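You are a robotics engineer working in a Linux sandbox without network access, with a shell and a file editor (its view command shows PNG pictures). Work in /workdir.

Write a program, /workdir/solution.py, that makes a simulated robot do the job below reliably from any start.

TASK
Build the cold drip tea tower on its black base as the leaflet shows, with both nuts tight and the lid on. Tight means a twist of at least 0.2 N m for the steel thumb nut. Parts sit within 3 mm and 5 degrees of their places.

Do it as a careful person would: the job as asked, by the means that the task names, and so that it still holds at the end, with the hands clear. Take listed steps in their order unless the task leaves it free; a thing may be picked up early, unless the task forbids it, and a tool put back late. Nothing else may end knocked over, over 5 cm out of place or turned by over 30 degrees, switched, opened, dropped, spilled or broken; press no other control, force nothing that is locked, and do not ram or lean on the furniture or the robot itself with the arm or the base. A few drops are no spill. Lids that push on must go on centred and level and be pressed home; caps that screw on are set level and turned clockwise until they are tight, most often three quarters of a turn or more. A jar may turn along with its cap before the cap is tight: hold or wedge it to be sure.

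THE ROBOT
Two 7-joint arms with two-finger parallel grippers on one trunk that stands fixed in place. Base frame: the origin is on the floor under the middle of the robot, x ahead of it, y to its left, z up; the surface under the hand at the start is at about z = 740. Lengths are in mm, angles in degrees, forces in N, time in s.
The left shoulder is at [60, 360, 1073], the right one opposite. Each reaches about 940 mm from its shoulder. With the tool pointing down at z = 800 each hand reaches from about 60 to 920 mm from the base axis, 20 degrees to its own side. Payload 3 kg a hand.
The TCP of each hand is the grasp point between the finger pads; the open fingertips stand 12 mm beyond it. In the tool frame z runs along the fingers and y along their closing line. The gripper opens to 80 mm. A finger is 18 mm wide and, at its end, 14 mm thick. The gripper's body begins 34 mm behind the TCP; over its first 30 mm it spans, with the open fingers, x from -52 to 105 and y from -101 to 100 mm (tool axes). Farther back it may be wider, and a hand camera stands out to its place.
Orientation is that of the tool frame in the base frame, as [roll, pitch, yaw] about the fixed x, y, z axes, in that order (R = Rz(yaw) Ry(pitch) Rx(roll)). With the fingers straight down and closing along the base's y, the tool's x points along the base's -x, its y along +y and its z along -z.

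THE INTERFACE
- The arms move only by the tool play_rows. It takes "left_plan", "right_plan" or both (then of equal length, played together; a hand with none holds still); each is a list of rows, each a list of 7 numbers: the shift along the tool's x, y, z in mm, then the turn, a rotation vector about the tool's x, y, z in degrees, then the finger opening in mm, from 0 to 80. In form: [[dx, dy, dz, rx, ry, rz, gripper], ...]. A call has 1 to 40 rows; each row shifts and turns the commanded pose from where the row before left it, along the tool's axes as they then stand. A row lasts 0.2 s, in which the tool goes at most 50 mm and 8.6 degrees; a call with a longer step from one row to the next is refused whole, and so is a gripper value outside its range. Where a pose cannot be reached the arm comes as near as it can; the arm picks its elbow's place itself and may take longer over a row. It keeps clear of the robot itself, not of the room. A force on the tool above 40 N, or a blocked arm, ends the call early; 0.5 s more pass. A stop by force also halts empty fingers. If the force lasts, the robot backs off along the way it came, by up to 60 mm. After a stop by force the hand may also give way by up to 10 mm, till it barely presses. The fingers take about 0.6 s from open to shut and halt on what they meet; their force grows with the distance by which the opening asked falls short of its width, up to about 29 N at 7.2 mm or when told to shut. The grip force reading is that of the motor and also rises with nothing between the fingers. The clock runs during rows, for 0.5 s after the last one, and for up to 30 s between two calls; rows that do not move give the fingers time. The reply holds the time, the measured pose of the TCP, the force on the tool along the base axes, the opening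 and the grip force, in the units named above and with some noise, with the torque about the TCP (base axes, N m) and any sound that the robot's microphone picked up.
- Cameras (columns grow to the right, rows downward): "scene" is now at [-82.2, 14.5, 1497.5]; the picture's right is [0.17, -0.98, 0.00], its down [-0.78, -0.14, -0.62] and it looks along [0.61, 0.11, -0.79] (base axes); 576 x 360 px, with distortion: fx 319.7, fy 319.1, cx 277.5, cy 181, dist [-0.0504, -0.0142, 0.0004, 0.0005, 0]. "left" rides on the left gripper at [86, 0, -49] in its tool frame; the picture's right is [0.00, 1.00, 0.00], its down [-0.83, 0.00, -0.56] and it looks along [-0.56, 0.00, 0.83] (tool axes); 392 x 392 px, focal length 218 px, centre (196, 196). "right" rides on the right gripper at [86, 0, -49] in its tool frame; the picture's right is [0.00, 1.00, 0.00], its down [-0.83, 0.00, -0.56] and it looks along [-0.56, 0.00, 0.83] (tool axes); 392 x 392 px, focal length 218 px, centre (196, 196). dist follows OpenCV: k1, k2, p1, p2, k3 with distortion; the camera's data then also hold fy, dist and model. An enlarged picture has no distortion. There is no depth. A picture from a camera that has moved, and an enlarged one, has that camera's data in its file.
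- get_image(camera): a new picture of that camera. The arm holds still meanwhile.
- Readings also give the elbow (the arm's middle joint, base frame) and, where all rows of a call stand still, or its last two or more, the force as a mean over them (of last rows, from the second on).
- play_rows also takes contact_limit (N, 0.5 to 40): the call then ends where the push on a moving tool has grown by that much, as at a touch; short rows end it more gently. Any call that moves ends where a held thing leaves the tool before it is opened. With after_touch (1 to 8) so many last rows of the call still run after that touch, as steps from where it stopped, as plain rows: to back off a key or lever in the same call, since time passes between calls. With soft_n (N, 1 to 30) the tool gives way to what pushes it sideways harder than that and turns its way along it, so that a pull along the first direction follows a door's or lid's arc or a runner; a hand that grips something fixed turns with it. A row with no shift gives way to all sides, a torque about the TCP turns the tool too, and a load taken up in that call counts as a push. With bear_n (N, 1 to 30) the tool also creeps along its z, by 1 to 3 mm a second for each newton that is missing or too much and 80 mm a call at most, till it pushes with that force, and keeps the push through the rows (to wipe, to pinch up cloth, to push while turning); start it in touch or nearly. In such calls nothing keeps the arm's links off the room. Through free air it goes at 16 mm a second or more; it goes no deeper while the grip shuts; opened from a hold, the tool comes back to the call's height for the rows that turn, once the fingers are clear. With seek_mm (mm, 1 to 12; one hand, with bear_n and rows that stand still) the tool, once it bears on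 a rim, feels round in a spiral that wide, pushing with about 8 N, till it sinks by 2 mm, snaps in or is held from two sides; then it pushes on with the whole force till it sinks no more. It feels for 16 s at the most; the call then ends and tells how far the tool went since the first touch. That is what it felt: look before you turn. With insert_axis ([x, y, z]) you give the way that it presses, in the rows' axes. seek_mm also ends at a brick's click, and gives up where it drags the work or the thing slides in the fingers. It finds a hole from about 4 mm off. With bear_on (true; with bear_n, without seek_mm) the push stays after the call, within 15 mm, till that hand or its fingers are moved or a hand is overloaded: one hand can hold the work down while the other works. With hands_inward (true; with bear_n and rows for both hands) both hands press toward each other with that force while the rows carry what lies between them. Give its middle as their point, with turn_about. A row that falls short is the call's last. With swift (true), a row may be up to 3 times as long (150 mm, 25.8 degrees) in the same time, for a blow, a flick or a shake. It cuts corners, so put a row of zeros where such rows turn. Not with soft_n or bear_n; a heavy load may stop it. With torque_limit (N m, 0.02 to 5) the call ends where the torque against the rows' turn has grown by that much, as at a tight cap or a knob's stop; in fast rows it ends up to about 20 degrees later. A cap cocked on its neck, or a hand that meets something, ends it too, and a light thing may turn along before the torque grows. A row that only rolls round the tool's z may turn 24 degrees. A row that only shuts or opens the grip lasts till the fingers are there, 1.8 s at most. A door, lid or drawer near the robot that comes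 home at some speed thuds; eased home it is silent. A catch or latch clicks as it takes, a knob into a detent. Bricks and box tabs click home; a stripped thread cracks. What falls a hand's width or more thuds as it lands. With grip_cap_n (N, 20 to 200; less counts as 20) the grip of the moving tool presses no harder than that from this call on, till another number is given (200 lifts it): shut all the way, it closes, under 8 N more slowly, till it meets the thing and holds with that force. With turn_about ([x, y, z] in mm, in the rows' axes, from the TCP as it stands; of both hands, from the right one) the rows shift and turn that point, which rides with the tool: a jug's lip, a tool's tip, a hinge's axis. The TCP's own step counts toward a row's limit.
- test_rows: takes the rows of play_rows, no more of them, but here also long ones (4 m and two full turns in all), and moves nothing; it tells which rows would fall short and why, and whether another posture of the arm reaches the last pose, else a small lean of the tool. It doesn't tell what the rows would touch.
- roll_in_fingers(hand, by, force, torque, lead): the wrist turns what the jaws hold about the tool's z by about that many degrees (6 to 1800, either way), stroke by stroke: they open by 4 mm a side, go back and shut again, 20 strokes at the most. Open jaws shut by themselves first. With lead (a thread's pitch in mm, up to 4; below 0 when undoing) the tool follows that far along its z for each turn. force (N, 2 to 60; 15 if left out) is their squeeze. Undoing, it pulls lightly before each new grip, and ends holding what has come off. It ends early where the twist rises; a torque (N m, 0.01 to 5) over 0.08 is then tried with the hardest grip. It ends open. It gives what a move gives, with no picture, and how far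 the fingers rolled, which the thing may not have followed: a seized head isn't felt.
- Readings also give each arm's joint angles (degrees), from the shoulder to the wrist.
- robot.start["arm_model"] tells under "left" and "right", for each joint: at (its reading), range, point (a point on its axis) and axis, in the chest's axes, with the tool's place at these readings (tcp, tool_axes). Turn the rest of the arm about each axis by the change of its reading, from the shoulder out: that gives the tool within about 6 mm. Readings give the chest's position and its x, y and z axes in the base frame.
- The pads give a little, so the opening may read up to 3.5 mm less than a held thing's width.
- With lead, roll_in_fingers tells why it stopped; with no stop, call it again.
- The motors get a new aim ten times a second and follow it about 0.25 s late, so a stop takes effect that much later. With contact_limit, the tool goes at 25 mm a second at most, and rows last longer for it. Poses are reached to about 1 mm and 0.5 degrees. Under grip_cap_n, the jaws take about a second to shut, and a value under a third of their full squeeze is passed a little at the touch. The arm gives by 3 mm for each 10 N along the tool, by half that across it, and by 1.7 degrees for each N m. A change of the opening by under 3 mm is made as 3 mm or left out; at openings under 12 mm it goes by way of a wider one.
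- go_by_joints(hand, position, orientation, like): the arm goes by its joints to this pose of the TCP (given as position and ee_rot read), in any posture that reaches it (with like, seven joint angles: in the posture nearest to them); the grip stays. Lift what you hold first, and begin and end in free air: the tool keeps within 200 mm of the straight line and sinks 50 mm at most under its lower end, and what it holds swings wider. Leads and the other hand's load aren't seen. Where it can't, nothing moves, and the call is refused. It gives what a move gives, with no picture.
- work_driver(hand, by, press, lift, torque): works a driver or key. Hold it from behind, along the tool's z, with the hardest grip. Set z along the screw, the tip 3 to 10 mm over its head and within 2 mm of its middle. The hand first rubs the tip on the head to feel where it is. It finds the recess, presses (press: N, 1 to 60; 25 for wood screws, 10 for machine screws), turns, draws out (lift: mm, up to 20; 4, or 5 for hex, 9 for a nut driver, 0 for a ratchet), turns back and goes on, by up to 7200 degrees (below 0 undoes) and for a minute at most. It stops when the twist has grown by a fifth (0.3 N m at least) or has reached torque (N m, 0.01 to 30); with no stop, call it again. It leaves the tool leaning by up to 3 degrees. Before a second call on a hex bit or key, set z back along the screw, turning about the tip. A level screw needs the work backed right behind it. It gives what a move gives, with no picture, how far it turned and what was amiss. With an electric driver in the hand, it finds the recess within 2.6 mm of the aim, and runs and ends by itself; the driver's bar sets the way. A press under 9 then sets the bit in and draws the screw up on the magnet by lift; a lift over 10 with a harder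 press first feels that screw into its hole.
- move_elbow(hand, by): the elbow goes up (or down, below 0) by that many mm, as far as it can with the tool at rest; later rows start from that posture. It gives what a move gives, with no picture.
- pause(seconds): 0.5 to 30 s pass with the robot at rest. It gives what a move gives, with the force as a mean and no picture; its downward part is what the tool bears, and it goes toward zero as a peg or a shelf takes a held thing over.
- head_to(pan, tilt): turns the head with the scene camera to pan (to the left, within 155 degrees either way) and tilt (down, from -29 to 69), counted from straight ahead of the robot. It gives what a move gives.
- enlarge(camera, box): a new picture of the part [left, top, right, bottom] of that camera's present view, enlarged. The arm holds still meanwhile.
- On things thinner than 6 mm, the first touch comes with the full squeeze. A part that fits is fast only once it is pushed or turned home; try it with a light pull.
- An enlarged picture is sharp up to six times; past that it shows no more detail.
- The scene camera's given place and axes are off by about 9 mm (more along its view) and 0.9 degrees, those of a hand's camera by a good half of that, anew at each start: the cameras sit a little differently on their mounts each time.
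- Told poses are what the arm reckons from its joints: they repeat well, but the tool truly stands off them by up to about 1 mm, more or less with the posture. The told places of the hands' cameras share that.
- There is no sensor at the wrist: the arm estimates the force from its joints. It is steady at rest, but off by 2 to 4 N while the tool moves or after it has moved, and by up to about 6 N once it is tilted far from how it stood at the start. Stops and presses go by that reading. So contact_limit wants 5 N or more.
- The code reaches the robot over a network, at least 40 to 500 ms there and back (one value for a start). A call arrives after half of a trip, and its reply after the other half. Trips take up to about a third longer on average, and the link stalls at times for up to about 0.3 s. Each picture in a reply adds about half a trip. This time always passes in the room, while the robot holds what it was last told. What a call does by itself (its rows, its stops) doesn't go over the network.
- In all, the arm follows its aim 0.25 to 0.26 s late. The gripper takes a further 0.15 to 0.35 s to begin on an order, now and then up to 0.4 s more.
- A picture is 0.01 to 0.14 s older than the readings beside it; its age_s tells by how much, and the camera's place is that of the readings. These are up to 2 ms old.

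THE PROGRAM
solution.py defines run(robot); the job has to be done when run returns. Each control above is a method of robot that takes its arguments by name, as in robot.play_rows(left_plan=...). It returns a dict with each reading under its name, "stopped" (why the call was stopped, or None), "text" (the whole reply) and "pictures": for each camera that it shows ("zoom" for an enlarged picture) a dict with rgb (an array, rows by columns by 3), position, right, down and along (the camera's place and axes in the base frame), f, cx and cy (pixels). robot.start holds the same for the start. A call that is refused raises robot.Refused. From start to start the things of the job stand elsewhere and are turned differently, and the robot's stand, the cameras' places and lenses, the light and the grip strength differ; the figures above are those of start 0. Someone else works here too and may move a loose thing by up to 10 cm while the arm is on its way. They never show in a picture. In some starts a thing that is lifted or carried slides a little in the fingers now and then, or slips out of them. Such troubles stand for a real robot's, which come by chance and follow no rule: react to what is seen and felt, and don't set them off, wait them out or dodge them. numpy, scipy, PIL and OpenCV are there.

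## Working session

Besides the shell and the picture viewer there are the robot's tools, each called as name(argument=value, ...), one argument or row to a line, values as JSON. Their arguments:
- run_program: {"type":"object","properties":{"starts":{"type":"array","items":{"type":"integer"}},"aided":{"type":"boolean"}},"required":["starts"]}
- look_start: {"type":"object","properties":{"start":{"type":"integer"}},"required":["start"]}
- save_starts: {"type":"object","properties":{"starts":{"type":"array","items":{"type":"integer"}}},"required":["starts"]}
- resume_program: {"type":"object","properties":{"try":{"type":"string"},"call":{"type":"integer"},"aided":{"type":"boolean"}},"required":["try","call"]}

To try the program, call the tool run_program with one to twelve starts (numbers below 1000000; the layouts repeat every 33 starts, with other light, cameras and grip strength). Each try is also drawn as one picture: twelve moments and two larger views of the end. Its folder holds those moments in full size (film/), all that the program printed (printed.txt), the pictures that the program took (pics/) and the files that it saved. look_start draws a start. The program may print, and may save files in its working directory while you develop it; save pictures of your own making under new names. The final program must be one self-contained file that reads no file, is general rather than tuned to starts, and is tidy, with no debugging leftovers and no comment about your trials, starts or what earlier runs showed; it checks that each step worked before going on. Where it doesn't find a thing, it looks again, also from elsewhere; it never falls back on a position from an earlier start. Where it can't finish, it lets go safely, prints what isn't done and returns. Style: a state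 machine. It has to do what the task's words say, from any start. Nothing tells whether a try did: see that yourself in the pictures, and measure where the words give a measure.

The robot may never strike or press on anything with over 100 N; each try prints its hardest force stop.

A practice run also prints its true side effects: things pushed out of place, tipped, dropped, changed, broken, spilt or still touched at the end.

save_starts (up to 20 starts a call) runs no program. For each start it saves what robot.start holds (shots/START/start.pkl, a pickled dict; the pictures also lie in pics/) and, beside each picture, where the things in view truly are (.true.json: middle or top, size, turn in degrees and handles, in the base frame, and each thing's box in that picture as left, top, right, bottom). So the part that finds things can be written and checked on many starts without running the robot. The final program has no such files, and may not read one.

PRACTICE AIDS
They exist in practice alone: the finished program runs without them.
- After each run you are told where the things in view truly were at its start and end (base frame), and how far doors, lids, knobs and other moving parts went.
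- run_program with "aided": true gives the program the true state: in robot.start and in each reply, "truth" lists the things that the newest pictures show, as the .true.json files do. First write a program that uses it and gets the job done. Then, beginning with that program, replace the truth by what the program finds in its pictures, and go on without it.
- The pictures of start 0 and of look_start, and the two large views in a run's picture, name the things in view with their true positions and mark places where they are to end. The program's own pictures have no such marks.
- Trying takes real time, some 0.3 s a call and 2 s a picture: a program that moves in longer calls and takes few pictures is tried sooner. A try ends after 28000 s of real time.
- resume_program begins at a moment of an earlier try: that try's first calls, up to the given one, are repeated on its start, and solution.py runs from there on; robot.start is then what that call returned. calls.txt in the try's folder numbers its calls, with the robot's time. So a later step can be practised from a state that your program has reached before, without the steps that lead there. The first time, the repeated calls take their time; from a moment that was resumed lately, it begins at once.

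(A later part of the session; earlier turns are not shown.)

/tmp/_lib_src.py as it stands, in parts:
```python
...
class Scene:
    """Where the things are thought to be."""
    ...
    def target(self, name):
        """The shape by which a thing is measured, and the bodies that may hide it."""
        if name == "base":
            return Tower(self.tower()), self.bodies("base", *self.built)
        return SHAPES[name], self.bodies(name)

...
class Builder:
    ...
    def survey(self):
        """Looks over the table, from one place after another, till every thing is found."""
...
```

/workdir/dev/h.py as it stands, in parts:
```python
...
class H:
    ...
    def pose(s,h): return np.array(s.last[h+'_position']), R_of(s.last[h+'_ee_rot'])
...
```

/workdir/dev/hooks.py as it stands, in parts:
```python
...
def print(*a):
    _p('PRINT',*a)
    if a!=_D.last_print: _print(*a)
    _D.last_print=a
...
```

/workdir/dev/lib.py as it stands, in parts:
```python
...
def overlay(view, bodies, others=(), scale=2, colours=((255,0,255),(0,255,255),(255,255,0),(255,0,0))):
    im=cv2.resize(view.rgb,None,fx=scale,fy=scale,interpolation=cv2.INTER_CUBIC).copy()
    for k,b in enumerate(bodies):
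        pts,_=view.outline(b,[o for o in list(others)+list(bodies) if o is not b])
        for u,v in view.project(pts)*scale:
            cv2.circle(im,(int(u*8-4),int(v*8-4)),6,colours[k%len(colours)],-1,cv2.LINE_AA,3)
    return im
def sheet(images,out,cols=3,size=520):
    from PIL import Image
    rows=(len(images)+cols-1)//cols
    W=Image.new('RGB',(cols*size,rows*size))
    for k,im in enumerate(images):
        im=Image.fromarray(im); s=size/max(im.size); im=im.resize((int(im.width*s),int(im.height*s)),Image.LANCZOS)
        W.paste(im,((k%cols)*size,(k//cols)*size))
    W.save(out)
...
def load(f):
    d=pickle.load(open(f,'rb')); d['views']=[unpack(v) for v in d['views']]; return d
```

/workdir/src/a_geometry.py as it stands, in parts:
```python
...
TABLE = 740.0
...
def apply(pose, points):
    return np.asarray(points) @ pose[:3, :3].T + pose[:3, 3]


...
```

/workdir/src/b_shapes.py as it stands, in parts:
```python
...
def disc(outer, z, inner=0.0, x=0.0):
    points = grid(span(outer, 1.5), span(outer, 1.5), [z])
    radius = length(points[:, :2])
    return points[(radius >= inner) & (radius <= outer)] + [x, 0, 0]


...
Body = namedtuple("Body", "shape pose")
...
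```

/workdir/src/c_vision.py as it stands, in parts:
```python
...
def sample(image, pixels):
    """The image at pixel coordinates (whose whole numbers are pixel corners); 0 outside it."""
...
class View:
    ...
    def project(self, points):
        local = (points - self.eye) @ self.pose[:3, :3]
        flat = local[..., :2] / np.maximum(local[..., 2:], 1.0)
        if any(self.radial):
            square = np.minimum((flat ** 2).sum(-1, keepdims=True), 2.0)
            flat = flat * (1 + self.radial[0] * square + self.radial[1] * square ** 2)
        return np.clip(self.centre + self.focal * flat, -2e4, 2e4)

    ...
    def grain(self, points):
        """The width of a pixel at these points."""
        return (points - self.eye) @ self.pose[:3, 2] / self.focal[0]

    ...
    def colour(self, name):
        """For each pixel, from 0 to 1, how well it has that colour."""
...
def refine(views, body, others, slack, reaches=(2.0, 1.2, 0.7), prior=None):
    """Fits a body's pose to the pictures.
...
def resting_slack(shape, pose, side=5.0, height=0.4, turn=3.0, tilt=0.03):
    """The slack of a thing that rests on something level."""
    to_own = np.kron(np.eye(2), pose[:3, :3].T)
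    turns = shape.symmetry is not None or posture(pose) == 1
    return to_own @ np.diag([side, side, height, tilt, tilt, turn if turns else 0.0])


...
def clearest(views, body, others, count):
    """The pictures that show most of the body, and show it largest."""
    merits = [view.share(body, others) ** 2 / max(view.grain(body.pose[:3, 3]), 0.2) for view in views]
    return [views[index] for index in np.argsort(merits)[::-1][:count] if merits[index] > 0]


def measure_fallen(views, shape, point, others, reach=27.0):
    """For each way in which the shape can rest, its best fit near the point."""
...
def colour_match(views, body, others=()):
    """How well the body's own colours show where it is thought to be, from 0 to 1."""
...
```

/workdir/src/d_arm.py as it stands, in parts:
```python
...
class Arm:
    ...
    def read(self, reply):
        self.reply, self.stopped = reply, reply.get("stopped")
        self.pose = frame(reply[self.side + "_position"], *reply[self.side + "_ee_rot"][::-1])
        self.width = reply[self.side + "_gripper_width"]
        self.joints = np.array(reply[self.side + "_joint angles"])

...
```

```bash
cd /workdir && grep -n "green" runs/026_start95/log.txt | grep -v STATE | cut -c1-220 | sed -n '1,12p'; ls runs/026_start95/*survey.pkl | head -12; cat > dev/t43.py <<'EOF'
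exec(open('/workdir/dev/lib.py').read())
f=sorted(glob.glob('/workdir/runs/026_start95/d*survey.pkl'))[int(sys.argv[1])]
d=load(f); V=d['views']; print(f,len(V)); P=dict(d['places']); P.pop('flask',None)
sc=Scene(); sc.places=P; sh,others=sc.target('flask'); ims=[]
fits=measure_fallen(V,sh,np.r_[805,-219,TABLE],others); best=max(fits,key=lambda f:f.quality); b=Body(sh,best.pose)
print([round(f.quality,2) for f in fits],colour_match(V,b,others))
for v in clearest(V,b,others,4):
    c=v.project(apply(b.pose,sh.middle)).astype(int); r=int(55/v.grain(b.pose[:3,3])); sl=np.s_[max(0,c[1]-r):c[1]+r,max(0,c[0]-r):c[0]+r]; sl4=np.s_[max(0,c[1]-r)*4:(c[1]+r)*4,max(0,c[0]-r)*4:(c[0]+r)*4]
    ims+=[v.rgb[sl],overlay(v,[b],others,4)[sl4],np.uint8(255*np.dstack([v.colour('amber')]*3))[sl]]
    px=v.project(apply(b.pose,disc(22,20))); t=sample(v.tones,px); print(np.percentile(t,[10,50,90],axis=0).T.round(2).tolist(),refine([v],b,others,resting_slack(sh,b.pose,1.,.4,.5),(1.5,1,.7)).quality)
sheet(ims,'/workdir/v/a.png',6,320)
EOF
export OMP_NUM_THREADS=1; python3 dev/t43.py 7
```

```text
80:[  80.4 c68]   accept find green glass True q [0.58] col 0.98 [911.57 223.53 739.23] yaw 0.00 lean 0.00 moved  | truth-est [-0.57 -0.53  0.62] yaw -101.0 tilt 0
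1163:[1979.4 c1000]   choose green glass left RELAY w 52 tilt 22 gap 3 ease 20 [905.6  224.15 809.23] part lean 0
1170:[1990.3 c1005]   accept inspect green glass True q [0.96 0.96 0.4  0.19] col 0.75 [910.83 223.13 739.97] yaw 0.00 lean 0.01 moved [-0.75 -0.4   0.74] | truth-est [ 0.17 -0.12 -0.12] yaw -101.0 tilt 0
1175:[1996.5 c1009]   accept inspect green glass False q [0.18 0.14 0.11 0.09] col -0.17 [937.72 198.28 756.78] yaw 163.11 lean 69.90 moved [ 26.9  -24.84  16.81] | truth-est [86.56 50.31  8.11] yaw -102.0 tilt 0
1178:[1998.9 c1011]   accept find green glass True q [0.97 0.97 0.97 0.39] col 0.84 [990.48 258.65 739.86] yaw -0.00 lean 0.00 moved  | truth-est [-0.48  0.35 -0.01] yaw -102.0 tilt 0
1180:[1998.9 c1011] PRINT choose, green glass: neither hand can get at the part
1220:[2049.0 c1055]   accept find green glass True q [0.58 0.57 0.57 0.56] col 0.89 [991.09 259.1  739.15] yaw 0.00 lean 0.01 moved  | truth-est [-1.08 -0.09  0.7 ] yaw -102.0 tilt 0
1223:[2049.0 c1055] PRINT choose, green glass: neither hand can get at the part
1261:[2110.0 c1097]   accept find green glass True q [0.56 0.56 0.55 0.55] col 0.89 [990.9  259.07 739.22] yaw 0.00 lean 0.01 moved  | truth-est [-0.89 -0.07  0.63] yaw -102.0 tilt 0
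1264:[2110.0 c1097] PRINT choose, green glass: neither hand can get at the part
1302:[2172.7 c1139]   accept find green glass True q [0.59 0.57 0.57 0.54] col 0.88 [991.33 259.51 739.19] yaw 0.00 lean 0.01 moved  | truth-est [-1.33 -0.51  0.66] yaw -102.0 tilt 0
1305:[2172.7 c1139] PRINT choose, green glass: neither hand can get at the part
runs/026_start95/d012_survey.pkl
runs/026_start95/d013_survey.pkl
runs/026_start95/d015_survey.pkl
runs/026_start95/d017_survey.pkl
runs/026_start95/d027_survey.pkl
runs/026_start95/d034_survey.pkl
runs/026_start95/d041_survey.pkl
runs/026_start95/d048_survey.pkl
runs/026_start95/d055_survey.pkl
runs/026_start95/d062_survey.pkl
runs/026_start95/d069_survey.pkl
runs/026_start95/d083_survey.pkl
/workdir/runs/026_start95/d048_survey.pkl 40
[np.float64(0.15), np.float64(0.25), np.float64(0.35), np.float64(0.23)] 0.28080073
[[0.31, 0.33, 0.37], [-0.99, -0.94, -0.76], [-0.56, -0.54, -0.49]] 0.4125592501969856
[[0.27, 0.35, 0.44], [-0.97, -0.95, -0.59], [-0.59, -0.56, -0.41]] 0.42193741548984703
[[0.26, 0.31, 0.45], [-0.98, -0.91, -0.71], [-0.56, -0.51, -0.47]] 0.4208326099418838
[[0.2, 0.27, 0.43], [-1.1, -0.99, -0.79], [-0.58, -0.52, -0.48]] 0.29438819343279327
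```

View /workdir/v/a.png

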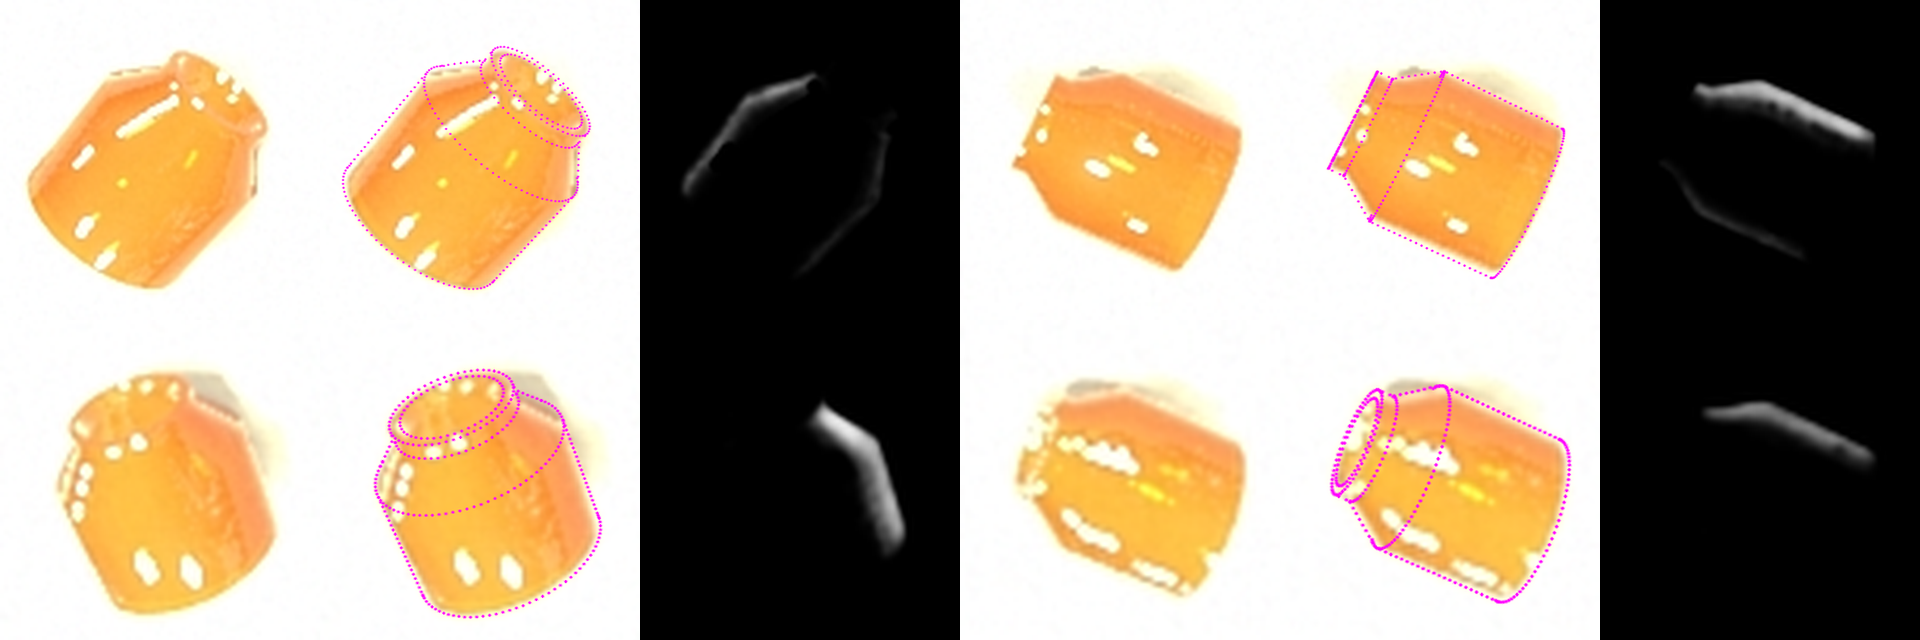

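```bash
cd /workdir; ls; ls src dev finals; cmp solution.py finals/v2.py && echo same; wc -l src/*.py solution.py; ls runs | tail -5
```

```text
build.py
dev
finals
pics
runs
shots
solution.py
src
src_v1
start0
truth_all.txt
v
dev:
attic
ba.py
ba2.py
ba3.py
col.py
dry.py
e1.py
e2.py
e3.py
e4.py
e5.py
e6.py
ev.sh
exp_rough.py
exp_seek.py
fallen_set.py
h.py
hooks.py
hooks_v1.py
lg.sh
lib.py
mc.py
mc2.py
mc3.py
mont.py
ov.py
rect.py
replay.py
sub.py
t1.py
t10.py
t11.py
t12.py
t13.py
t14.py
t15.py
t16.py
t17.py
t18.py
t19.py
t2.py
t20.py
t21.py
t22.py
t23.py
t24.py
t25.py
t26.py
t27.py
t28.py
t3.py
t30.py
t31.py
t32.py
t33.py
t34.py
t35.py
t36.py
t37.py
t38.py
t39.py
t4.py
t40.py
t41.py
t42.py
t43.py
t5.py
t6.py
t7.py
t8.py
t9.py

finals:
v1.py
v2.py

src:
a_geometry.py
b_shapes.py
c_vision.py
d_arm.py
e_scene.py
f_planner.py
g_task.py
same
   125 src/a_geometry.py
   355 src/b_shapes.py
   454 src/c_vision.py
   340 src/d_arm.py
   201 src/e_scene.py
   293 src/f_planner.py
   469 src/g_task.py
  2245 solution.py
  4482 total
026_start81
026_start89
026_start90
026_start92
026_start95
```

```bash
cd /workdir; cat src/c_vision.py
```

```text
# ---------------------------------------------------------------------------------------------
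# Pictures
# ---------------------------------------------------------------------------------------------

# A colour is a stretch in (log red/green, log blue/green) counted from the table's own colour,
# with a tolerance, and a range of log brightness counted from the table's.
COLOURS = {
    "table": ((0.0, 0.0), (0.01, -0.01), 0.035, (-0.9, 0.4)),
    "amber": ((0.56, -0.45), (0.80, -1.30), 0.12, (-1.6, 0.4)),
    "green": ((-0.28, -0.33), (-0.45, -0.50), 0.12, (-1.4, 0.3)),
    "blue": ((-0.12, 0.25), (-0.34, 0.42), 0.09, (-1.2, 0.4)),
    "walnut": ((0.20, 0.01), (0.50, -0.28), 0.08, (-1.3, 0.1)),
    "pale": ((0.14, -0.17), (0.23, -0.38), 0.055, (-0.35, 0.8)),
    "brass": ((0.08, -0.15), (0.35, -1.10), 0.11, (-1.3, 1.0)),
    "steel": ((0.075, 0.04), (0.0, 0.18), 0.035, (-0.5, 1.2)),
    "paper": ((0.075, 0.03), (0.11, 0.02), 0.04, (-0.5, 0.8)),
    "black": ((0.05, 0.10), (0.12, 0.03), 0.06, (-2.5, -0.45)),
}
TABLE_TINT = (0.01, -0.19)

Marks = namedtuple("Marks", "points planes noise worth")


def sample(image, pixels):
    """The image at pixel coordinates (whose whole numbers are pixel corners); 0 outside it."""
    flat = (pixels.reshape(-1, 2) - 0.5).astype(np.float32)
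    padded = np.zeros((len(flat) // 256 + 1, 256, 2), np.float32)
    padded.reshape(-1, 2)[:len(flat)] = flat
    values = cv2.remap(image, padded, None, cv2.INTER_LINEAR, borderMode=cv2.BORDER_CONSTANT)
    return values.reshape(-1, *image.shape[2:])[:len(flat)].reshape(*pixels.shape[:-1], *image.shape[2:])


class Camera:
    """A camera's calibration: how its true pose and colours differ from the told ones."""

    def __init__(self):
        self.mount = np.eye(4)      # the true pose in the frame of the told one
        self.offsets = []           # of the told pose from the one that the tool's readings give
        self.tints = [TABLE_TINT]

    def nominal_pose(self, told):
        if not self.offsets:
            return told
        offset = np.median(self.offsets, axis=0)
        return pose_of(told[:3, 3] - offset[:3], rotation(-offset[3:]) @ told[:3, :3])


class View:
    """One picture, with its geometry, its colours and its edges."""

    def __init__(self, picture, camera):
        self.rgb, self.camera = picture["rgb"], camera
        axes = np.array([picture["right"], picture["down"], picture["along"]], float).T
        self.told = pose_of(picture["position"], Rotation.from_matrix(axes).as_matrix())
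        self.focal = np.array([picture["f"], picture.get("fy", picture["f"])])
        self.centre = np.array([picture["cx"], picture["cy"]])
        self.radial = picture.get("dist", (0, 0))[:2]
        self.size = np.array(self.rgb.shape[1::-1])
        self.riders = []            # bodies that ride with the camera, in its nominal frame
        self.cache = {}
        self.place()

    def place(self):
        self.nominal = self.camera.nominal_pose(self.told)
        self.pose = self.nominal @ self.camera.mount
        self.eye = self.pose[:3, 3]

    def blockers(self, bodies):
        return [Body(body.shape, self.nominal @ body.pose) for body in self.riders] + list(bodies)

    def project(self, points):
        local = (points - self.eye) @ self.pose[:3, :3]
        flat = local[..., :2] / np.maximum(local[..., 2:], 1.0)
        if any(self.radial):
            square = np.minimum((flat ** 2).sum(-1, keepdims=True), 2.0)
            flat = flat * (1 + self.radial[0] * square + self.radial[1] * square ** 2)
        return np.clip(self.centre + self.focal * flat, -2e4, 2e4)

    def contains(self, pixels, border=0.0):
        return ((pixels > border) & (pixels < self.size - border)).all(-1)

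    def grain(self, points):
        """The width of a pixel at these points."""
        return (points - self.eye) @ self.pose[:3, 2] / self.focal[0]

    def tones(self):
        """Tint and brightness of each pixel, counted from those of the table."""
        logs = np.log(cv2.GaussianBlur(self.rgb.astype(np.float32), (0, 0), 0.8) + 4)
        tones = np.dstack([logs[..., 0] - logs[..., 1], logs[..., 2] - logs[..., 1], logs.mean(2)])
        pixels = tones[::3, ::3].reshape(-1, 3)
        pixels = pixels[pixels[:, 2] > 4.2]
        known = self.camera.tints[1:]
        tint = np.median(known or self.camera.tints, axis=0)
        if len(known) < 3:
            near = pixels[length(pixels[:, :2] - tint) < 0.11]
            greenest = near[near[:, 0] <= np.percentile(near[:, 0], 30)] if len(near) > 50 else near
            tint = np.median(greenest[:, :2], axis=0) if len(greenest) else tint
        for _ in range(4):
            table = pixels[length(pixels[:, :2] - tint) < 0.03]
            if len(table) < 0.08 * self.size.prod() / 9:
                return tones - np.float32([*np.median(known or self.camera.tints, axis=0), 4.8])
            tint = table[:, :2].mean(0)
        self.camera.tints.append(tint)
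        return tones - np.float32([*tint, np.median(table[:, 2])])

    def colour(self, name):
        """For each pixel, from 0 to 1, how well it has that colour."""
        if name not in self.cache:
            light = self.tones[..., 2]
            if name == "hole":
                self.cache[name] = np.clip((cv2.dilate(light, np.ones((9, 9))) - light - 0.3) / 0.6, 0, 1)
            elif name == "edge":
                self.cache[name] = np.clip(length(np.dstack(self.slopes(0.9))) / 8 - 0.5, 0, 1)
            else:
                start, end, tolerance, (darkest, brightest) = COLOURS[name]
                tint, along = self.tones[..., :2] - start, np.subtract(end, start)
                share = np.clip(tint @ along / (along @ along), 0, 1)
                miss = length(tint - share[..., None] * along) / tolerance
                miss += np.maximum(0, np.maximum(darkest - light, light - brightest)) / 0.15
                self.cache[name] = np.exp(-miss ** 3 / 2).astype(np.float32)
        return self.cache[name]

    def slopes(self, blur):
        """The three channels' gradients along the picture's x and y."""
        smooth = cv2.GaussianBlur(self.rgb.astype(np.float32), (0, 0), blur)
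        return [cv2.Sobel(smooth, cv2.CV_32F, dx, 1 - dx, scale=blur / 8) for dx in (1, 0)]

    def directions(self, blur):
        """For each pixel, the edge's direction as a doubled angle, weighted from 0 to 1."""
        gx, gy = self.slopes(max(0.7, blur / 2))
        xx, yy, xy = (gx * gx).sum(2), (gy * gy).sum(2), (gx * gy).sum(2)
        doubled = np.dstack([xx - yy, 2 * xy]) / (xx + yy + 9.0)[..., None]
        return cv2.GaussianBlur(doubled, (0, 0), max(0.5, blur / 2))

    def outline(self, body, others):
        """The body's edge points that this picture should show, with their normals in it."""
        points, tangents = outline_of(body, self.eye, self.blockers(others))
        pixels = self.project(points)
        seen = self.contains(pixels, 3)
        along = unit(self.project(points[seen] + 0.01 * tangents[seen]) - pixels[seen])
        return points[seen], np.stack([-along[:, 1], along[:, 0]], 1)

    def share(self, body, others):
        """How much of the body's outline this picture should show, from 0 to 1."""
        if not self.contains(self.project(body.pose[:3, 3]), -100):
            return 0.0
        return len(self.outline(body, others)[0]) / len(outline_of(body, self.eye, [])[0])

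    def marks(self, body, others, reach):
        """The picture's edges within reach of the body's outline, and how many were looked for.

        Each mark is a point of the body and the plane through the eye, in the camera's axes,
        in which the picture shows it.  Marks are worth more where few edges run their way.
        """
        points, normals = self.outline(body, others)
        if len(points) < 5:
            return Marks(np.zeros((0, 3)), np.zeros((0, 3)), np.zeros(0), np.zeros(0)), 0
        if "slopes" not in self.cache:
            self.cache["slopes"] = self.slopes(0.9)
        grain, pixels = self.grain(points), self.project(points)
        width = np.maximum(reach / grain, 1.5)[:, None]
        steps = np.linspace(-1.3, 1.3, 2 * int(min(width.max() * 2, 40)) + 5)
        probes = pixels[:, None] + (width * steps)[..., None] * normals[:, None]
        gx, gy = (sample(image, probes) for image in self.cache["slopes"])
        nx, ny = normals[:, None, :1], normals[:, None, 1:]
        across, along = length(gx * nx + gy * ny), length(gy * nx - gx * ny)
        peak = (across[:, 1:-1] >= across[:, 2:]) & (across[:, 1:-1] > across[:, :-2])
        peak &= (across > 1.5 * along + 1.2)[:, 1:-1]
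        merit = peak * np.sqrt(across[:, 1:-1]) * np.exp(-0.5 * steps[1:-1] ** 2)
        rows, best = np.arange(len(points)), merit.argmax(1) + 1
        a, b, c = (across[rows, best + shift] for shift in (-1, 0, 1))
        fine = np.clip(0.5 * (a - c) / np.minimum(a - 2 * b + c, -1e-6), -1, 1)
        found = pixels + normals * width * (steps[best] + fine * (steps[1] - steps[0]))[:, None]
        rays = (found - self.centre) / self.focal
        planes = unit(np.column_stack([normals, -(normals * rays).sum(1)]))
        good = (merit.max(1) > 0) & self.contains(found, 2)
        noise = np.hypot(0.3 * grain, 0.08) * np.sqrt(1 + 16 / np.maximum(b, 1) ** 2)
        spread = normals.T @ normals / len(points) + 0.05 * np.eye(2)
        worth = (normals @ np.linalg.inv(spread) * normals).sum(1)
        own = apply(inverse(body.pose), points)
        return Marks(own[good], planes[good], noise[good], 0.55 * worth[good]), len(points)

    def free_mask(self, others):
        """1 where none of the other bodies covers the picture."""
        mask = np.ones(self.rgb.shape[:2], np.float32)
        for body in self.blockers(others):
            for hull in body.shape.hulls:
                corners = apply(body.pose, hull)
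                corners = corners[self.grain(corners) > 0.02]
                if len(corners) > 2:
                    cv2.fillConvexPoly(mask, cv2.convexHull(self.project(corners).astype(np.int32)), 0.0)
        return cv2.erode(mask, np.ones((7, 7)))


# ---------------------------------------------------------------------------------------------
# Measuring a thing by its outline
# ---------------------------------------------------------------------------------------------

Fit = namedtuple("Fit", "pose quality")
Sighting = namedtuple("Sighting", "view marks weight")


def misses(marks, view, pose):
    """How far each mark's point lies off its plane, and how that changes as the body moves."""
    planes = marks.planes @ view.pose[:3, :3].T
    miss = ((apply(pose, marks.points) - view.eye) * planes).sum(1)
    local = planes @ pose[:3, :3]
    return miss, np.hstack([local, np.radians(np.cross(marks.points, local))])


def trust(marks, miss, reach):
    """The marks' weights: stray ones count little, and neighbours share their errors."""
    scale = np.maximum(reach / 3, 1.5 * marks.noise)
    return 1 / (marks.noise ** 2 * (1 + (miss / scale) ** 2) ** 2 * 4)


def refine(views, body, others, slack, reaches=(2.0, 1.2, 0.7), prior=None):
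    """Fits a body's pose to the pictures.

    slack is a 6 x 6 matrix whose columns are the motions, in the body's own axes, by which it
    is likely to be off the prior pose.  The quality is the share of its outline that was seen.
    """
    prior = body.pose if prior is None else prior
    pose = body.pose
    for reach in reaches:
        found = [view.marks(Body(body.shape, pose), others, reach) for view in views]
        for _ in range(4):
            away = inverse(prior) @ pose
            state = np.linalg.pinv(slack) @ np.r_[away[:3, 3], rotation_vector(away[:3, :3])]
            normal, pull = np.eye(6), -state
            for view, (marks, _) in zip(views, found):
                miss, change = misses(marks, view, pose)
                change, weight = change @ slack, trust(marks, miss, reach)
                normal += change.T @ (change * weight[:, None])
                pull -= change.T @ (miss * weight)
            pose = pose @ motion(slack @ np.linalg.solve(normal, pull))
    hits = sum(marks.worth[abs(misses(marks, view, pose)[0]) < 0.25 + 2 * marks.noise].sum()
               for view, (marks, _) in zip(views, found))
    return Fit(pose, hits / max(30, sum(count for _, count in found)))


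def search(views, shape, poses, offsets, others, step):
    """The best match of the outline among all these poses moved by all these offsets."""
    fields = []
    for view in views:
        grain = view.grain(poses[0][:3, 3])
        fields.append(view.directions(min(12.0, 0.7 * step / max(grain, 0.01))))
    best = Fit(poses[0], -1.0)
    for pose in poses:
        total, count = np.zeros(len(offsets)), 0
        for view, field in zip(views, fields):
            points, normals = view.outline(Body(shape, pose), others)
            stride = len(points) // 160 + 1
            points, (nx, ny) = points[::stride], normals[::stride].T
            if len(points):
                seen = sample(field, view.project(points + offsets[:, None]))
                total += seen[..., 0] @ (nx * nx - ny * ny) + seen[..., 1] @ (2 * nx * ny)
                count += len(points)
        if total.max() / max(count, 20) > best.quality:
            best = Fit(shifted(pose, offsets[total.argmax()]), total.max() / max(count, 20))
    return best


def resting_slack(shape, pose, side=5.0, height=0.4, turn=3.0, tilt=0.03):
    """The slack of a thing that rests on something level."""
    to_own = np.kron(np.eye(2), pose[:3, :3].T)
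    turns = shape.symmetry is not None or posture(pose) == 1
    return to_own @ np.diag([side, side, height, tilt, tilt, turn if turns else 0.0])


def measure(views, body, others, reach=6.0, turn=6.0):
    """Looks for a resting body within reach of where it is thought to be, and measures it."""
    shape, pose = body
    if posture(pose) == 1 or shape.symmetry in (180, 360):
        yaws = span(turn, 1.5)
    else:
        yaws = span((shape.symmetry or 0) / 2, 5.0)
    step = max(1.0, reach / 9)
    offsets = grid(span(reach, step), span(reach, step), [0])
    rough = search(views, shape, [turned_by(pose, yaw) for yaw in yaws], offsets, others, step).pose
    return refine(views, Body(shape, rough), others, resting_slack(shape, rough),
                  (1.6 * step, 1.1 * step, 0.7))


def shown(views, body, others, share=0.6):
    """Whether one of the pictures should show that share of the body's outline."""
    return any(view.share(body, others) > share for view in views)


def clearest(views, body, others, count):
    """The pictures that show most of the body, and show it largest."""
    merits = [view.share(body, others) ** 2 / max(view.grain(body.pose[:3, 3]), 0.2) for view in views]
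    return [views[index] for index in np.argsort(merits)[::-1][:count] if merits[index] > 0]


def measure_fallen(views, shape, point, others, reach=27.0):
    """For each way in which the shape can rest, its best fit near the point."""
    views, fits = clearest(views, Body(shape, frame(point)), others, 4), []
    offsets = grid(span(reach, 3.0), span(reach, 3.0), [0])
    for angle in shape.leans if views else ():
        lies = 0 < angle < 180
        yaws = np.arange(0, 180, 7.5) if lies or shape.symmetry == 180 else [0.0]
        for flip in (0, 180) if lies else (0,):
            poses = [frame(point, flip + yaw) @ shape.resting(angle) for yaw in yaws]
            rough = search(views, shape, poses, offsets, others, 3.0).pose
            fits.append(measure(views, Body(shape, rough), others, 4.0))
    return [fit for fit in fits if shown(views, Body(shape, fit.pose), others)
            and overlap(Body(shape, fit.pose), others) < shape.radius / 3]


def measure_held(view, load):
    """Measures the pose, in the tool's frame, of a body in the fingers; it may have slid."""
    shape, held = load
    turn, offset = held[:3, :3].T, held[:3, 3]
    to_own = np.block([[turn, turn @ np.radians(np.cross(np.eye(3), offset)).T], [0 * turn, turn]])

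    def fitted(pose, slide):
        slack = to_own @ np.diag([slide, 0.5, slide, 0.4, slide, 0.6])
        return refine([view], Body(shape, pose), [], slack, (1.8, 1.1, 0.7))

    best = fitted(view.tool @ held, 0.6)
    for aside, swing, step in ((5, 12, 1.0), (16, 64, 1.5)):
        offsets = grid(span(aside, step), [0], np.arange(-aside, 14 + aside, step)) @ view.tool[:3, :3].T
        poses = [view.tool @ frame(pitch=pitch) @ held for pitch in span(swing, 3 * step)]
        fit = fitted(search([view], shape, poses, offsets, [], step).pose, 3.0)
        best = fit if fit.quality > best.quality + 0.06 else best
        if best.quality > 0.6:
            break
    return Fit(inverse(view.tool) @ best.pose, best.quality)


def colour_match(views, body, others=()):
    """How well the body's own colours show where it is thought to be, from 0 to 1."""
    total, weights = 0.0, 1e-6
    for view in views:
        mask = view.free_mask(others)
        for colour, points, weight in body.shape.patches:
            if colour != "hole" and (weight > 0) != (colour == "table"):
                pixels = view.project(apply(body.pose, points))
                free = sample(mask, pixels)
                total += weight * (sample(view.colour(colour), pixels) * free).mean()
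                weights += max(weight, 0) * free.mean()
    return total / weights


def bareness(views, body, others):
    """From -1 to 1, how much of what shows around a body is bare table."""
    shape, total, seen = body.shape, 0.0, 0.0
    ring = disc(shape.radius + 14, TABLE, shape.radius + 2) + apply(body.pose, shape.middle) * [1, 1, 0]
    for view in clearest(views, body, others, 4):
        pixels = view.project(ring)
        free = sample(view.free_mask([body, *others]), pixels)
        total += ((2 * sample(view.colour("table"), pixels) - 1) * free).mean()
        seen += free.mean()
    return total / max(seen, 0.3)


def sight_base(view, guess, reach):
    """Fits the bare base to one picture of a camera whose mount is not yet known."""
    poses = [guess @ frame(yaw=yaw) for yaw in span(6, 2.0)]
    offsets = grid(span(reach, 2.5), span(reach, 2.5), span(10, 5.0))
    pose = search([view], ROUGH_BASE, poses, offsets, [], 2.5).pose
    slack = np.diag([8.0, 8.0, 8.0, 1.0, 1.0, 3.0])
    pose = refine([view], Body(ROUGH_BASE, pose), [], slack, (6.0, 4.0, 2.5)).pose
    fit = refine([view], Body(SHAPES["base"], pose), [], slack, (2.0, 1.2, 0.8))
    marks = view.marks(Body(SHAPES["base"], fit.pose), [], 0.8)[0]
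    return fit, Sighting(view, marks, trust(marks, misses(marks, view, fit.pose)[0], 0.8))


def calibrate(camera, sightings, base):
    """Finds the camera's mount from its sightings of the base.

    Returns the base's pose, and the median miss in the sighting that agrees least.
    """
    spread = np.array([8.0, 8.0, 8.0, 0.8, 0.8, 0.8, 50.0, 50.0, 10.0])
    for _ in range(6):
        state = np.r_[camera.mount[:3, 3], rotation_vector(camera.mount[:3, :3]), 0, 0, 0]
        normal, pull, worst = np.diag(spread ** -2), -state / spread ** 2, 0.0
        for view, marks, weight in sightings:
            view.place()
            miss, change = misses(marks, view, base)
            local = apply(inverse(view.pose) @ base, marks.points)
            own = -np.hstack([marks.planes, np.radians(np.cross(local, marks.planes))])
            # The arm's own error differs a little from view to view; it is solved for and dropped.
            columns = np.hstack([own, change[:, [0, 1, 5]], own * [0.25, 0.25, 0.25, 0.04, 0.04, 0.04]])
            block, side = columns.T @ (columns * weight[:, None]), -columns.T @ (miss * weight)
            gain = block[:9, 9:] @ np.linalg.inv(block[9:, 9:] + np.eye(6))
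            normal += block[:9, :9] - gain @ block[9:, :9]
            pull += side[:9] - gain @ side[9:]
            worst = max(worst, float(np.median(abs(miss))))
        step = np.linalg.solve(normal, pull)
        camera.mount = camera.mount @ motion(step[:6])
        base = base @ frame((step[6], step[7], 0), step[8])
    return base, worst


# ---------------------------------------------------------------------------------------------
# Finding things by their colours
# ---------------------------------------------------------------------------------------------

class Chart:
    """The colours that some pictures show at each height over a stretch of the table."""

    def __init__(self, views, others, low=(170, -560), high=(1080, 640), cell=2.0):
        self.views, self.cell, self.low = views, cell, np.array(low, float)
        xs, ys = np.arange(low[0], high[0], cell), np.arange(low[1], high[1], cell)
        self.cells = grid(xs, ys).reshape(len(xs), len(ys), 2)
        self.masks = [view.free_mask(others) for view in views]
        self.layers = {}

    def layer(self, colour, height):
        if (colour, height) not in self.layers:
            points = np.dstack([self.cells, np.full(self.cells.shape[:2], TABLE + height)])
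            total = 0.0
            for view, mask in zip(self.views, self.masks):
                total += sample(np.dstack([view.colour(colour) * mask, mask]), view.project(points))
            self.layers[colour, height] = total[..., 0] / np.maximum(total[..., 1], 0.5)
        return self.layers[colour, height]

    def scores(self, patches):
        score = 0.0
        for colour, points, weight in patches:
            half = int(abs(points[:, :2]).max() / self.cell) + 1
            kernel = np.zeros((2 * half + 1, 2 * half + 1), np.float32)
            np.add.at(kernel, tuple(np.rint(points[:, :2] / self.cell).astype(int).T + half), 1 / len(points))
            layer = self.layer(colour, int(round(points[:, 2].mean() / 2)) * 2)
            score += weight * cv2.filter2D(layer, -1, kernel, borderType=cv2.BORDER_CONSTANT)
        return score / sum(weight for _, _, weight in patches if weight > 0)

    def peaks(self, score, count, allowed, least):
        """The indices of the best few cells that lie apart from each other."""
        score = np.where(allowed(self.cells), score, -1) if allowed else score.copy()
        for _ in range(count):
            index = np.unravel_index(score.argmax(), score.shape)
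            if score[index] > least:
                yield index
            score[length(self.cells - self.cells[index]) < 30] = -1

    def candidates(self, shape, count, allowed=None):
        """The places where the colours of the standing shape match best, as fits."""
        yaws = np.arange(0, shape.symmetry, 6.0) if (shape.symmetry or 0) > 30 else [0.0]
        scores = np.dstack([self.scores([(colour, apply(frame(yaw=yaw), points), weight)
                                         for colour, points, weight in shape.patches]) for yaw in yaws])
        return [Fit(frame([*self.cells[index], TABLE], yaws[scores[index].argmax()]), scores[index].max())
                for index in self.peaks(scores.max(2), count, allowed, 0.15)]

    def blobs(self, shape, count, allowed=None):
        """The points of the table where the shape's colour shows, with bare table around it."""
        height = min(shape.middle[2], abs(shape.corners[:, 0]).max()) * 0.7
        inside = self.scores([(shape.colour, disc(0.7 * shape.radius, height), 1.0)])
        around = self.scores([("table", disc(shape.radius + 25, height, shape.radius + 10), 1.0)])
        return [np.array([*self.cells[index], TABLE])
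                for index in self.peaks(inside * (0.1 + around), count, allowed, 0.03)]
```

```bash
cd /workdir; cat src/e_scene.py; cat src/a_geometry.py
```

```text
# ---------------------------------------------------------------------------------------------
# The things on the table
# ---------------------------------------------------------------------------------------------

# A part goes into its support at x along it.  Its foot meets the support at the height "entry"
# and comes to rest at the height "seat", where it is pressed with "press" N.  The fingertips
# have to stay over the height "rim".  Heights are counted from the support's foot.
Step = namedtuple("Step", "part support x entry seat press rim", defaults=(TOUCH, 0.0))
NUT_SEAT = UPPER_SHOULDER + SHELF_THICKNESS
STEPS = (
    Step("flask", "base", 0.0, RING_TOP, PLATE_TOP),
    Step("dark shelf", "base", 0.0, UPPER_SHOULDER, LOWER_SHOULDER),
    Step("green glass", "dark shelf", 0.0, SHELF_THICKNESS, SHELF_THICKNESS - SPIGOT),
    Step("sieve", "green glass", 0.0, GREEN_HEIGHT, GREEN_FLOOR, rim=GREEN_HEIGHT),
    Step("pale shelf", "base", 0.0, POST_TOP, UPPER_SHOULDER),
    Step("first nut", "base", -POST_X, POST_TOP, NUT_SEAT),
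    Step("second nut", "base", POST_X, POST_TOP, NUT_SEAT),
    Step("blue glass", "pale shelf", 0.0, SHELF_THICKNESS, SHELF_THICKNESS - SPIGOT),
    Step("lid", "blue glass", 0.0, BLUE_HEIGHT, BLUE_HEIGHT - LID_PLUG, press=12.0),
)
# The plainest parts are looked for first, so that the others cannot be mistaken for them.
SEARCH_ORDER = ("blue glass", "green glass", "flask", "pale shelf", "dark shelf", "lid", "sieve",
                "first nut", "second nut")
WORK_AREA = ((170, -520), (1040, 560))
SEEN = 0.5                  # the least match of a thing that counts as seen


class Scene:
    """Where the things are thought to be."""

    def __init__(self):
        self.places = {}            # the pose of each thing that has been found and is not held
        self.built = []             # the parts that are in the tower and have been checked
        self.table = None           # the outline of the table top
        self.disturbed = False      # whether parts may have fallen over
        self.mistakes = []          # points where the next part was not, though it had seemed so

    def body(self, name):
        return Body(SHAPES[name], self.places[name])

    def bodies(self, *left_out):
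        return [self.body(name) for name in self.places if name not in left_out]

    def tower(self):
        return [self.body(name) for name in ["base", *self.built]]

    def over_base(self, point, margin=0.0):
        return (abs(apply(inverse(self.places["base"]), point)[:2]) < np.add((90, 60), margin)).all()

    def tower_top(self):
        return corners_of(*(body for body in self.bodies() if self.over_base(body.pose[:3, 3])))[:, 2].max()

    def seat(self, step, height=None):
        """A part's pose in the middle of its support, or at a height over it."""
        return self.places[step.support] @ frame((step.x, 0, step.seat if height is None else height))

    def place(self, step):
        """The point where a part's foot belongs, however its support sits in the tower."""
        return np.r_[apply(self.places["base"], (step.x, 0, 0))[:2], self.seat(step)[2, 3]]

    def in_seat(self, step, pose):
        """Whether a part at that pose has entered its seat."""
        foot = inverse(self.seat(step, step.entry)) @ pose
        return length(foot[:2, 3]) < 4 and step.seat - step.entry - 4 < foot[2, 3] < -2 and lean(foot) < 10

    def put(self, name, pose):
        """Notes a thing's pose; the whole tower goes along with any of its parts."""
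        old = self.places.get(name, pose)
        pose = SHAPES[name].aligned(pose, old)
        if name == "base" or name in self.built:
            turn = bearing(pose[:3, 0]) - bearing(old[:3, 0]) if SHAPES[name].symmetry == 180 else 0.0
            change = frame((*pose[:2, 3], 0), turn) @ frame((*-old[:2, 3], 0))
            for member in {"base", *self.built} & set(self.places):
                self.places[member] = change @ self.places[member]
        if name not in self.places or name not in ("base", *self.built):
            self.places[name] = pose

    def target(self, name):
        """The shape by which a thing is measured, and the bodies that may hide it."""
        if name == "base":
            return Tower(self.tower()), self.bodies("base", *self.built)
        return SHAPES[name], self.bodies(name)

    def accept(self, name, views, fits, held=()):
        """Notes the fit that matches best, if it matches well enough, and tells whether it does."""
        shape, others = self.target(name)
        bodies = [Body(shape, fit.pose) for fit in fits]
        matches = np.array([fit.quality for fit in fits])
        for index in np.flatnonzero(matches > SEEN - 0.2):
            matches[index] += 0.2 * colour_match(views, bodies[index], [*others, *held])
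            if shape.colour == "edge":      # steel mirrors the table, which blurs its outline
                matches[index] += 0.15 * bareness(views, bodies[index], [*others, *held])
        if matches.max(initial=0) < SEEN:
            return False
        # Of two outlines that both match, the longer one explains more of the picture.
        sizes = [np.mean([len(outline_of(body, view.eye, [])[0]) for view in views]) for body in bodies]
        self.put(name, fits[np.argmax((matches - SEEN) * sizes)].pose)
        return True

    def find_table(self, views):
        chart = Chart(views, self.bodies(), cell=8.0)
        seen = cv2.morphologyEx(np.uint8(chart.layer("table", 0) > 0.5), cv2.MORPH_OPEN, np.ones((5, 5)))
        things = [body.pose[:2, 3] for body in self.bodies()]
        self.table = cv2.convexHull(np.float32([*chart.cells[seen > 0], *things]))

    def on_table(self, point, margin):
        return cv2.pointPolygonTest(self.table, (float(point[0]), float(point[1])), True) > margin

    def find_leaflet(self, views):
        others = self.bodies("leaflet")
        for rough in Chart(views, others, cell=4.0).candidates(SHAPES["leaflet"], 1):
            if rough.quality > 0.4:
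                leaflet = Body(SHAPES["leaflet"], rough.pose)
                self.places["leaflet"] = measure(views, leaflet, others, reach=45.0, turn=7.0).pose

    def find(self, name, views, around=None, fallen=False, reach=150.0):
        """Looks for a thing on the table, everywhere or around a point, standing or also fallen."""
        shape, others = self.target(name)
        low, high = WORK_AREA if around is None else (around[:2] - reach - 120, around[:2] + reach + 120)
        allowed = None if around is None else lambda cells: length(cells - around[:2]) < reach
        chart = Chart(views, others, low, high)
        standing = [(measure(views, Body(shape, rough.pose), others, reach=9.0), rough.quality)
                    for rough in chart.candidates(shape, 5, allowed)]
        standing = [(fit.quality + colours, fit) for fit, colours in standing if fit.quality > SEEN - 0.15]
        fits = [max(standing, key=lambda entry: entry[0])[1]] if standing else []
        for point in chart.blobs(shape, 10 if shape.colour == "edge" else 3, allowed) if fallen else ():
            fits += measure_fallen(views, shape, point, others) if self.on_table(point, -10) else []
        return self.accept(name, views, [fit for fit in fits if all(
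            length(apply(fit.pose, shape.middle) - mistake) > 12 for mistake in self.mistakes)])

    def find_all(self, step, views):
        """Looks for every thing whose place is not known, and tells whether all of them are known now."""
        if self.disturbed:
            self.locate("base", views)
            for name in self.review(views):
                del self.places[name]
        if "leaflet" not in self.places:
            self.find_leaflet(views)
        for name in SEARCH_ORDER:
            if name not in self.places:
                self.find(name, views, fallen=self.disturbed)
        if self.disturbed and step.part not in self.places and not self.find_in_tower(step, views):
            self.find_on_top(step.part, views)
        self.find_table(views)
        return len(self.places) == len(SHAPES)

    def find_on_top(self, name, views):
        """Looks for a part on the base plate and on the shelves."""
        shape, others = self.target(name)
        boards = [body for body in others if body.shape.symmetry == 180]
        tops = [apply(board.pose, board.shape.boxes[0][1] * UP) for board in boards]
        return any(self.accept(name, views, measure_fallen(views, shape, top, others, 84.0)) for top in tops)

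    def find_in_tower(self, step, views):
        """Looks for a part in its seat, or caught on the way into it."""
        shape, others = self.target(step.part)
        seated = measure(views, Body(shape, self.seat(step)), others, 3.0, 2.0)
        offsets = grid(span(3, 1.5), span(3, 1.5), np.arange(0, step.entry - step.seat + 4, 1.5))
        rough = search(views, shape, [seated.pose], offsets, others, 1.5).pose
        slack = resting_slack(shape, rough, side=1.0, height=3.0, tilt=3.0)
        caught = refine(views, Body(shape, rough), others, slack)
        return self.accept(step.part, views, [caught if caught.quality > seated.quality + 0.1 else seated])

    def confirm(self, name, views, held=()):
        """Measures a thing where it is thought to be, and tells whether it is there."""
        shape, others = self.target(name)
        fit = measure(views, Body(shape, self.places[name]), [*others, *held], 12.0)
        return self.accept(name, views, [fit], held)

    def inspect(self, name, views):
        """Decides anew in which way a part rests where it is."""
        (shape, others), pose = self.target(name), self.places[name]
        point = np.r_[apply(pose, shape.middle)[:2], lowest(pose, shape.corners)]
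        fits = [measure(views, self.body(name), others), *measure_fallen(views, shape, point, others, 12.0)]
        return self.accept(name, views, fits)

    def locate(self, name, views, held=()):
        """Measures a thing; if it has been moved, looks around for it."""
        return self.confirm(name, views, held) or self.find(name, views, self.places[name][:3, 3])

    def review(self, views, held=()):
        """Locates the parts for later steps that the pictures show well, and names those that are gone."""
        gone = []
        for name in (step.part for step in STEPS[len(self.built) + 1:] if step.part in self.places):
            known = self.body(name)
            if shown(views, known, [*self.bodies(name), *held]):
                doubt = min(length(view.eye - known.pose[:3, 3]) for view in views) / 30
                if not self.locate(name, views, held):
                    gone.append(name)
                elif length(corners_of(self.body(name)) - corners_of(known)).max() < doubt:
                    self.places[name] = known.pose
        return gone

    def adjust(self, name, views, held):
        """Corrects a thing's pose by what little of it the pictures show; tells whether it is there."""
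        body = self.body(name)
        slack = resting_slack(*body, side=0.8, height=0.2, turn=0.15)
        fit = refine(views, body, [*self.bodies(name), *held], slack, (1.6, 1.1, 0.7))
        if fit.quality > 0.4:
            self.put(name, fit.pose)
        return fit.quality > 0.4
"""Builds the cold drip tea tower in the order of its leaflet.

The job is a state machine (class Builder).  Parts are found by colour, measured by fitting
their outlines to the hand cameras' pictures, and moved along paths that are checked against a
model of both the arm and the things on the table.  Lengths are in mm, angles in degrees.
"""
import enum
import functools
import itertools
from collections import Counter, namedtuple

import cv2
import numpy as np
from scipy.spatial.transform import Rotation

TABLE = 740.0
UP = np.array([0.0, 0.0, 1.0])


class Trouble(Exception):
    """A step did not work as it should."""


# ---------------------------------------------------------------------------------------------
# Poses: 4 x 4 matrices
# ---------------------------------------------------------------------------------------------

def rotation(vector):
    return Rotation.from_rotvec(vector, degrees=True).as_matrix()


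def rotation_vector(matrix):
    return Rotation.from_matrix(matrix).as_rotvec(degrees=True)


def pose_of(position, axes):
    pose = np.zeros(np.shape(position)[:-1] + (4, 4))
    pose[..., :3, :3], pose[..., :3, 3], pose[..., 3, 3] = axes, position, 1
    return pose


def frame(position=(0, 0, 0), yaw=0.0, pitch=0.0, roll=0.0):
    return pose_of(position, Rotation.from_euler("xyz", [roll, pitch, yaw], degrees=True).as_matrix())


def inverse(pose):
    return pose_of(-pose[:3, :3].T @ pose[:3, 3], pose[:3, :3].T)


def apply(pose, points):
    return np.asarray(points) @ pose[:3, :3].T + pose[:3, 3]


def shifted(pose, offset):
    return pose_of(pose[..., :3, 3] + offset, pose[..., :3, :3])


def motion(six):
    """The pose made of a shift (the first three numbers) and a rotation vector."""
    return pose_of(six[:3], rotation(six[3:]))


def length(vectors):
    return np.linalg.norm(vectors, axis=-1)


def unit(vectors):
    return vectors / np.maximum(length(vectors), 1e-9)[..., None]


def bearing(vector):
    return float(np.degrees(np.arctan2(vector[1], vector[0])))


def wrapped(angle, period=360.0):
    return (angle + period / 2) % period - period / 2


def lean(pose):
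    """The angle between a pose's z axis and the vertical."""
    return float(np.degrees(np.arccos(np.clip(pose[2, 2], -1, 1))))


def apart(first, second):
    """The distance and the angle between two poses."""
    between = inverse(first) @ second
    return float(length(between[:3, 3])), float(length(rotation_vector(between[:3, :3])))


def posture(pose):
    """0 for a thing that stands, 1 for one that lies, 2 for one that is upside down."""
    return int(lean(pose) > 10) + int(lean(pose) > 170)


def turned_by(pose, yaw):
    """The pose turned about the vertical through its origin."""
    return pose_of(pose[:3, 3], rotation(yaw * UP) @ pose[:3, :3])


def span(reach, step):
    count = int(reach / step)
    return np.arange(-count, count + 1) * step


def grid(*axes):
    return np.stack(np.meshgrid(*axes, indexing="ij"), -1).reshape(-1, len(axes)).astype(float)


POINTING_DOWN = frame(pitch=180)


def tool_pose(position, yaw, tilt=0.0):
    """Fingers down, with the camera looking towards yaw; tilt leans the fingers that way."""
    return frame(position, yaw, -tilt) @ POINTING_DOWN


def way_out(tools):
    """The steepest direction in which each finger stays in its own plane."""
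    return unit(UP - tools[..., 2:3, 1] * tools[..., :3, 1])


def backed(tools, way):
    return shifted(tools, np.asarray(way)[..., None] * way_out(tools))
```

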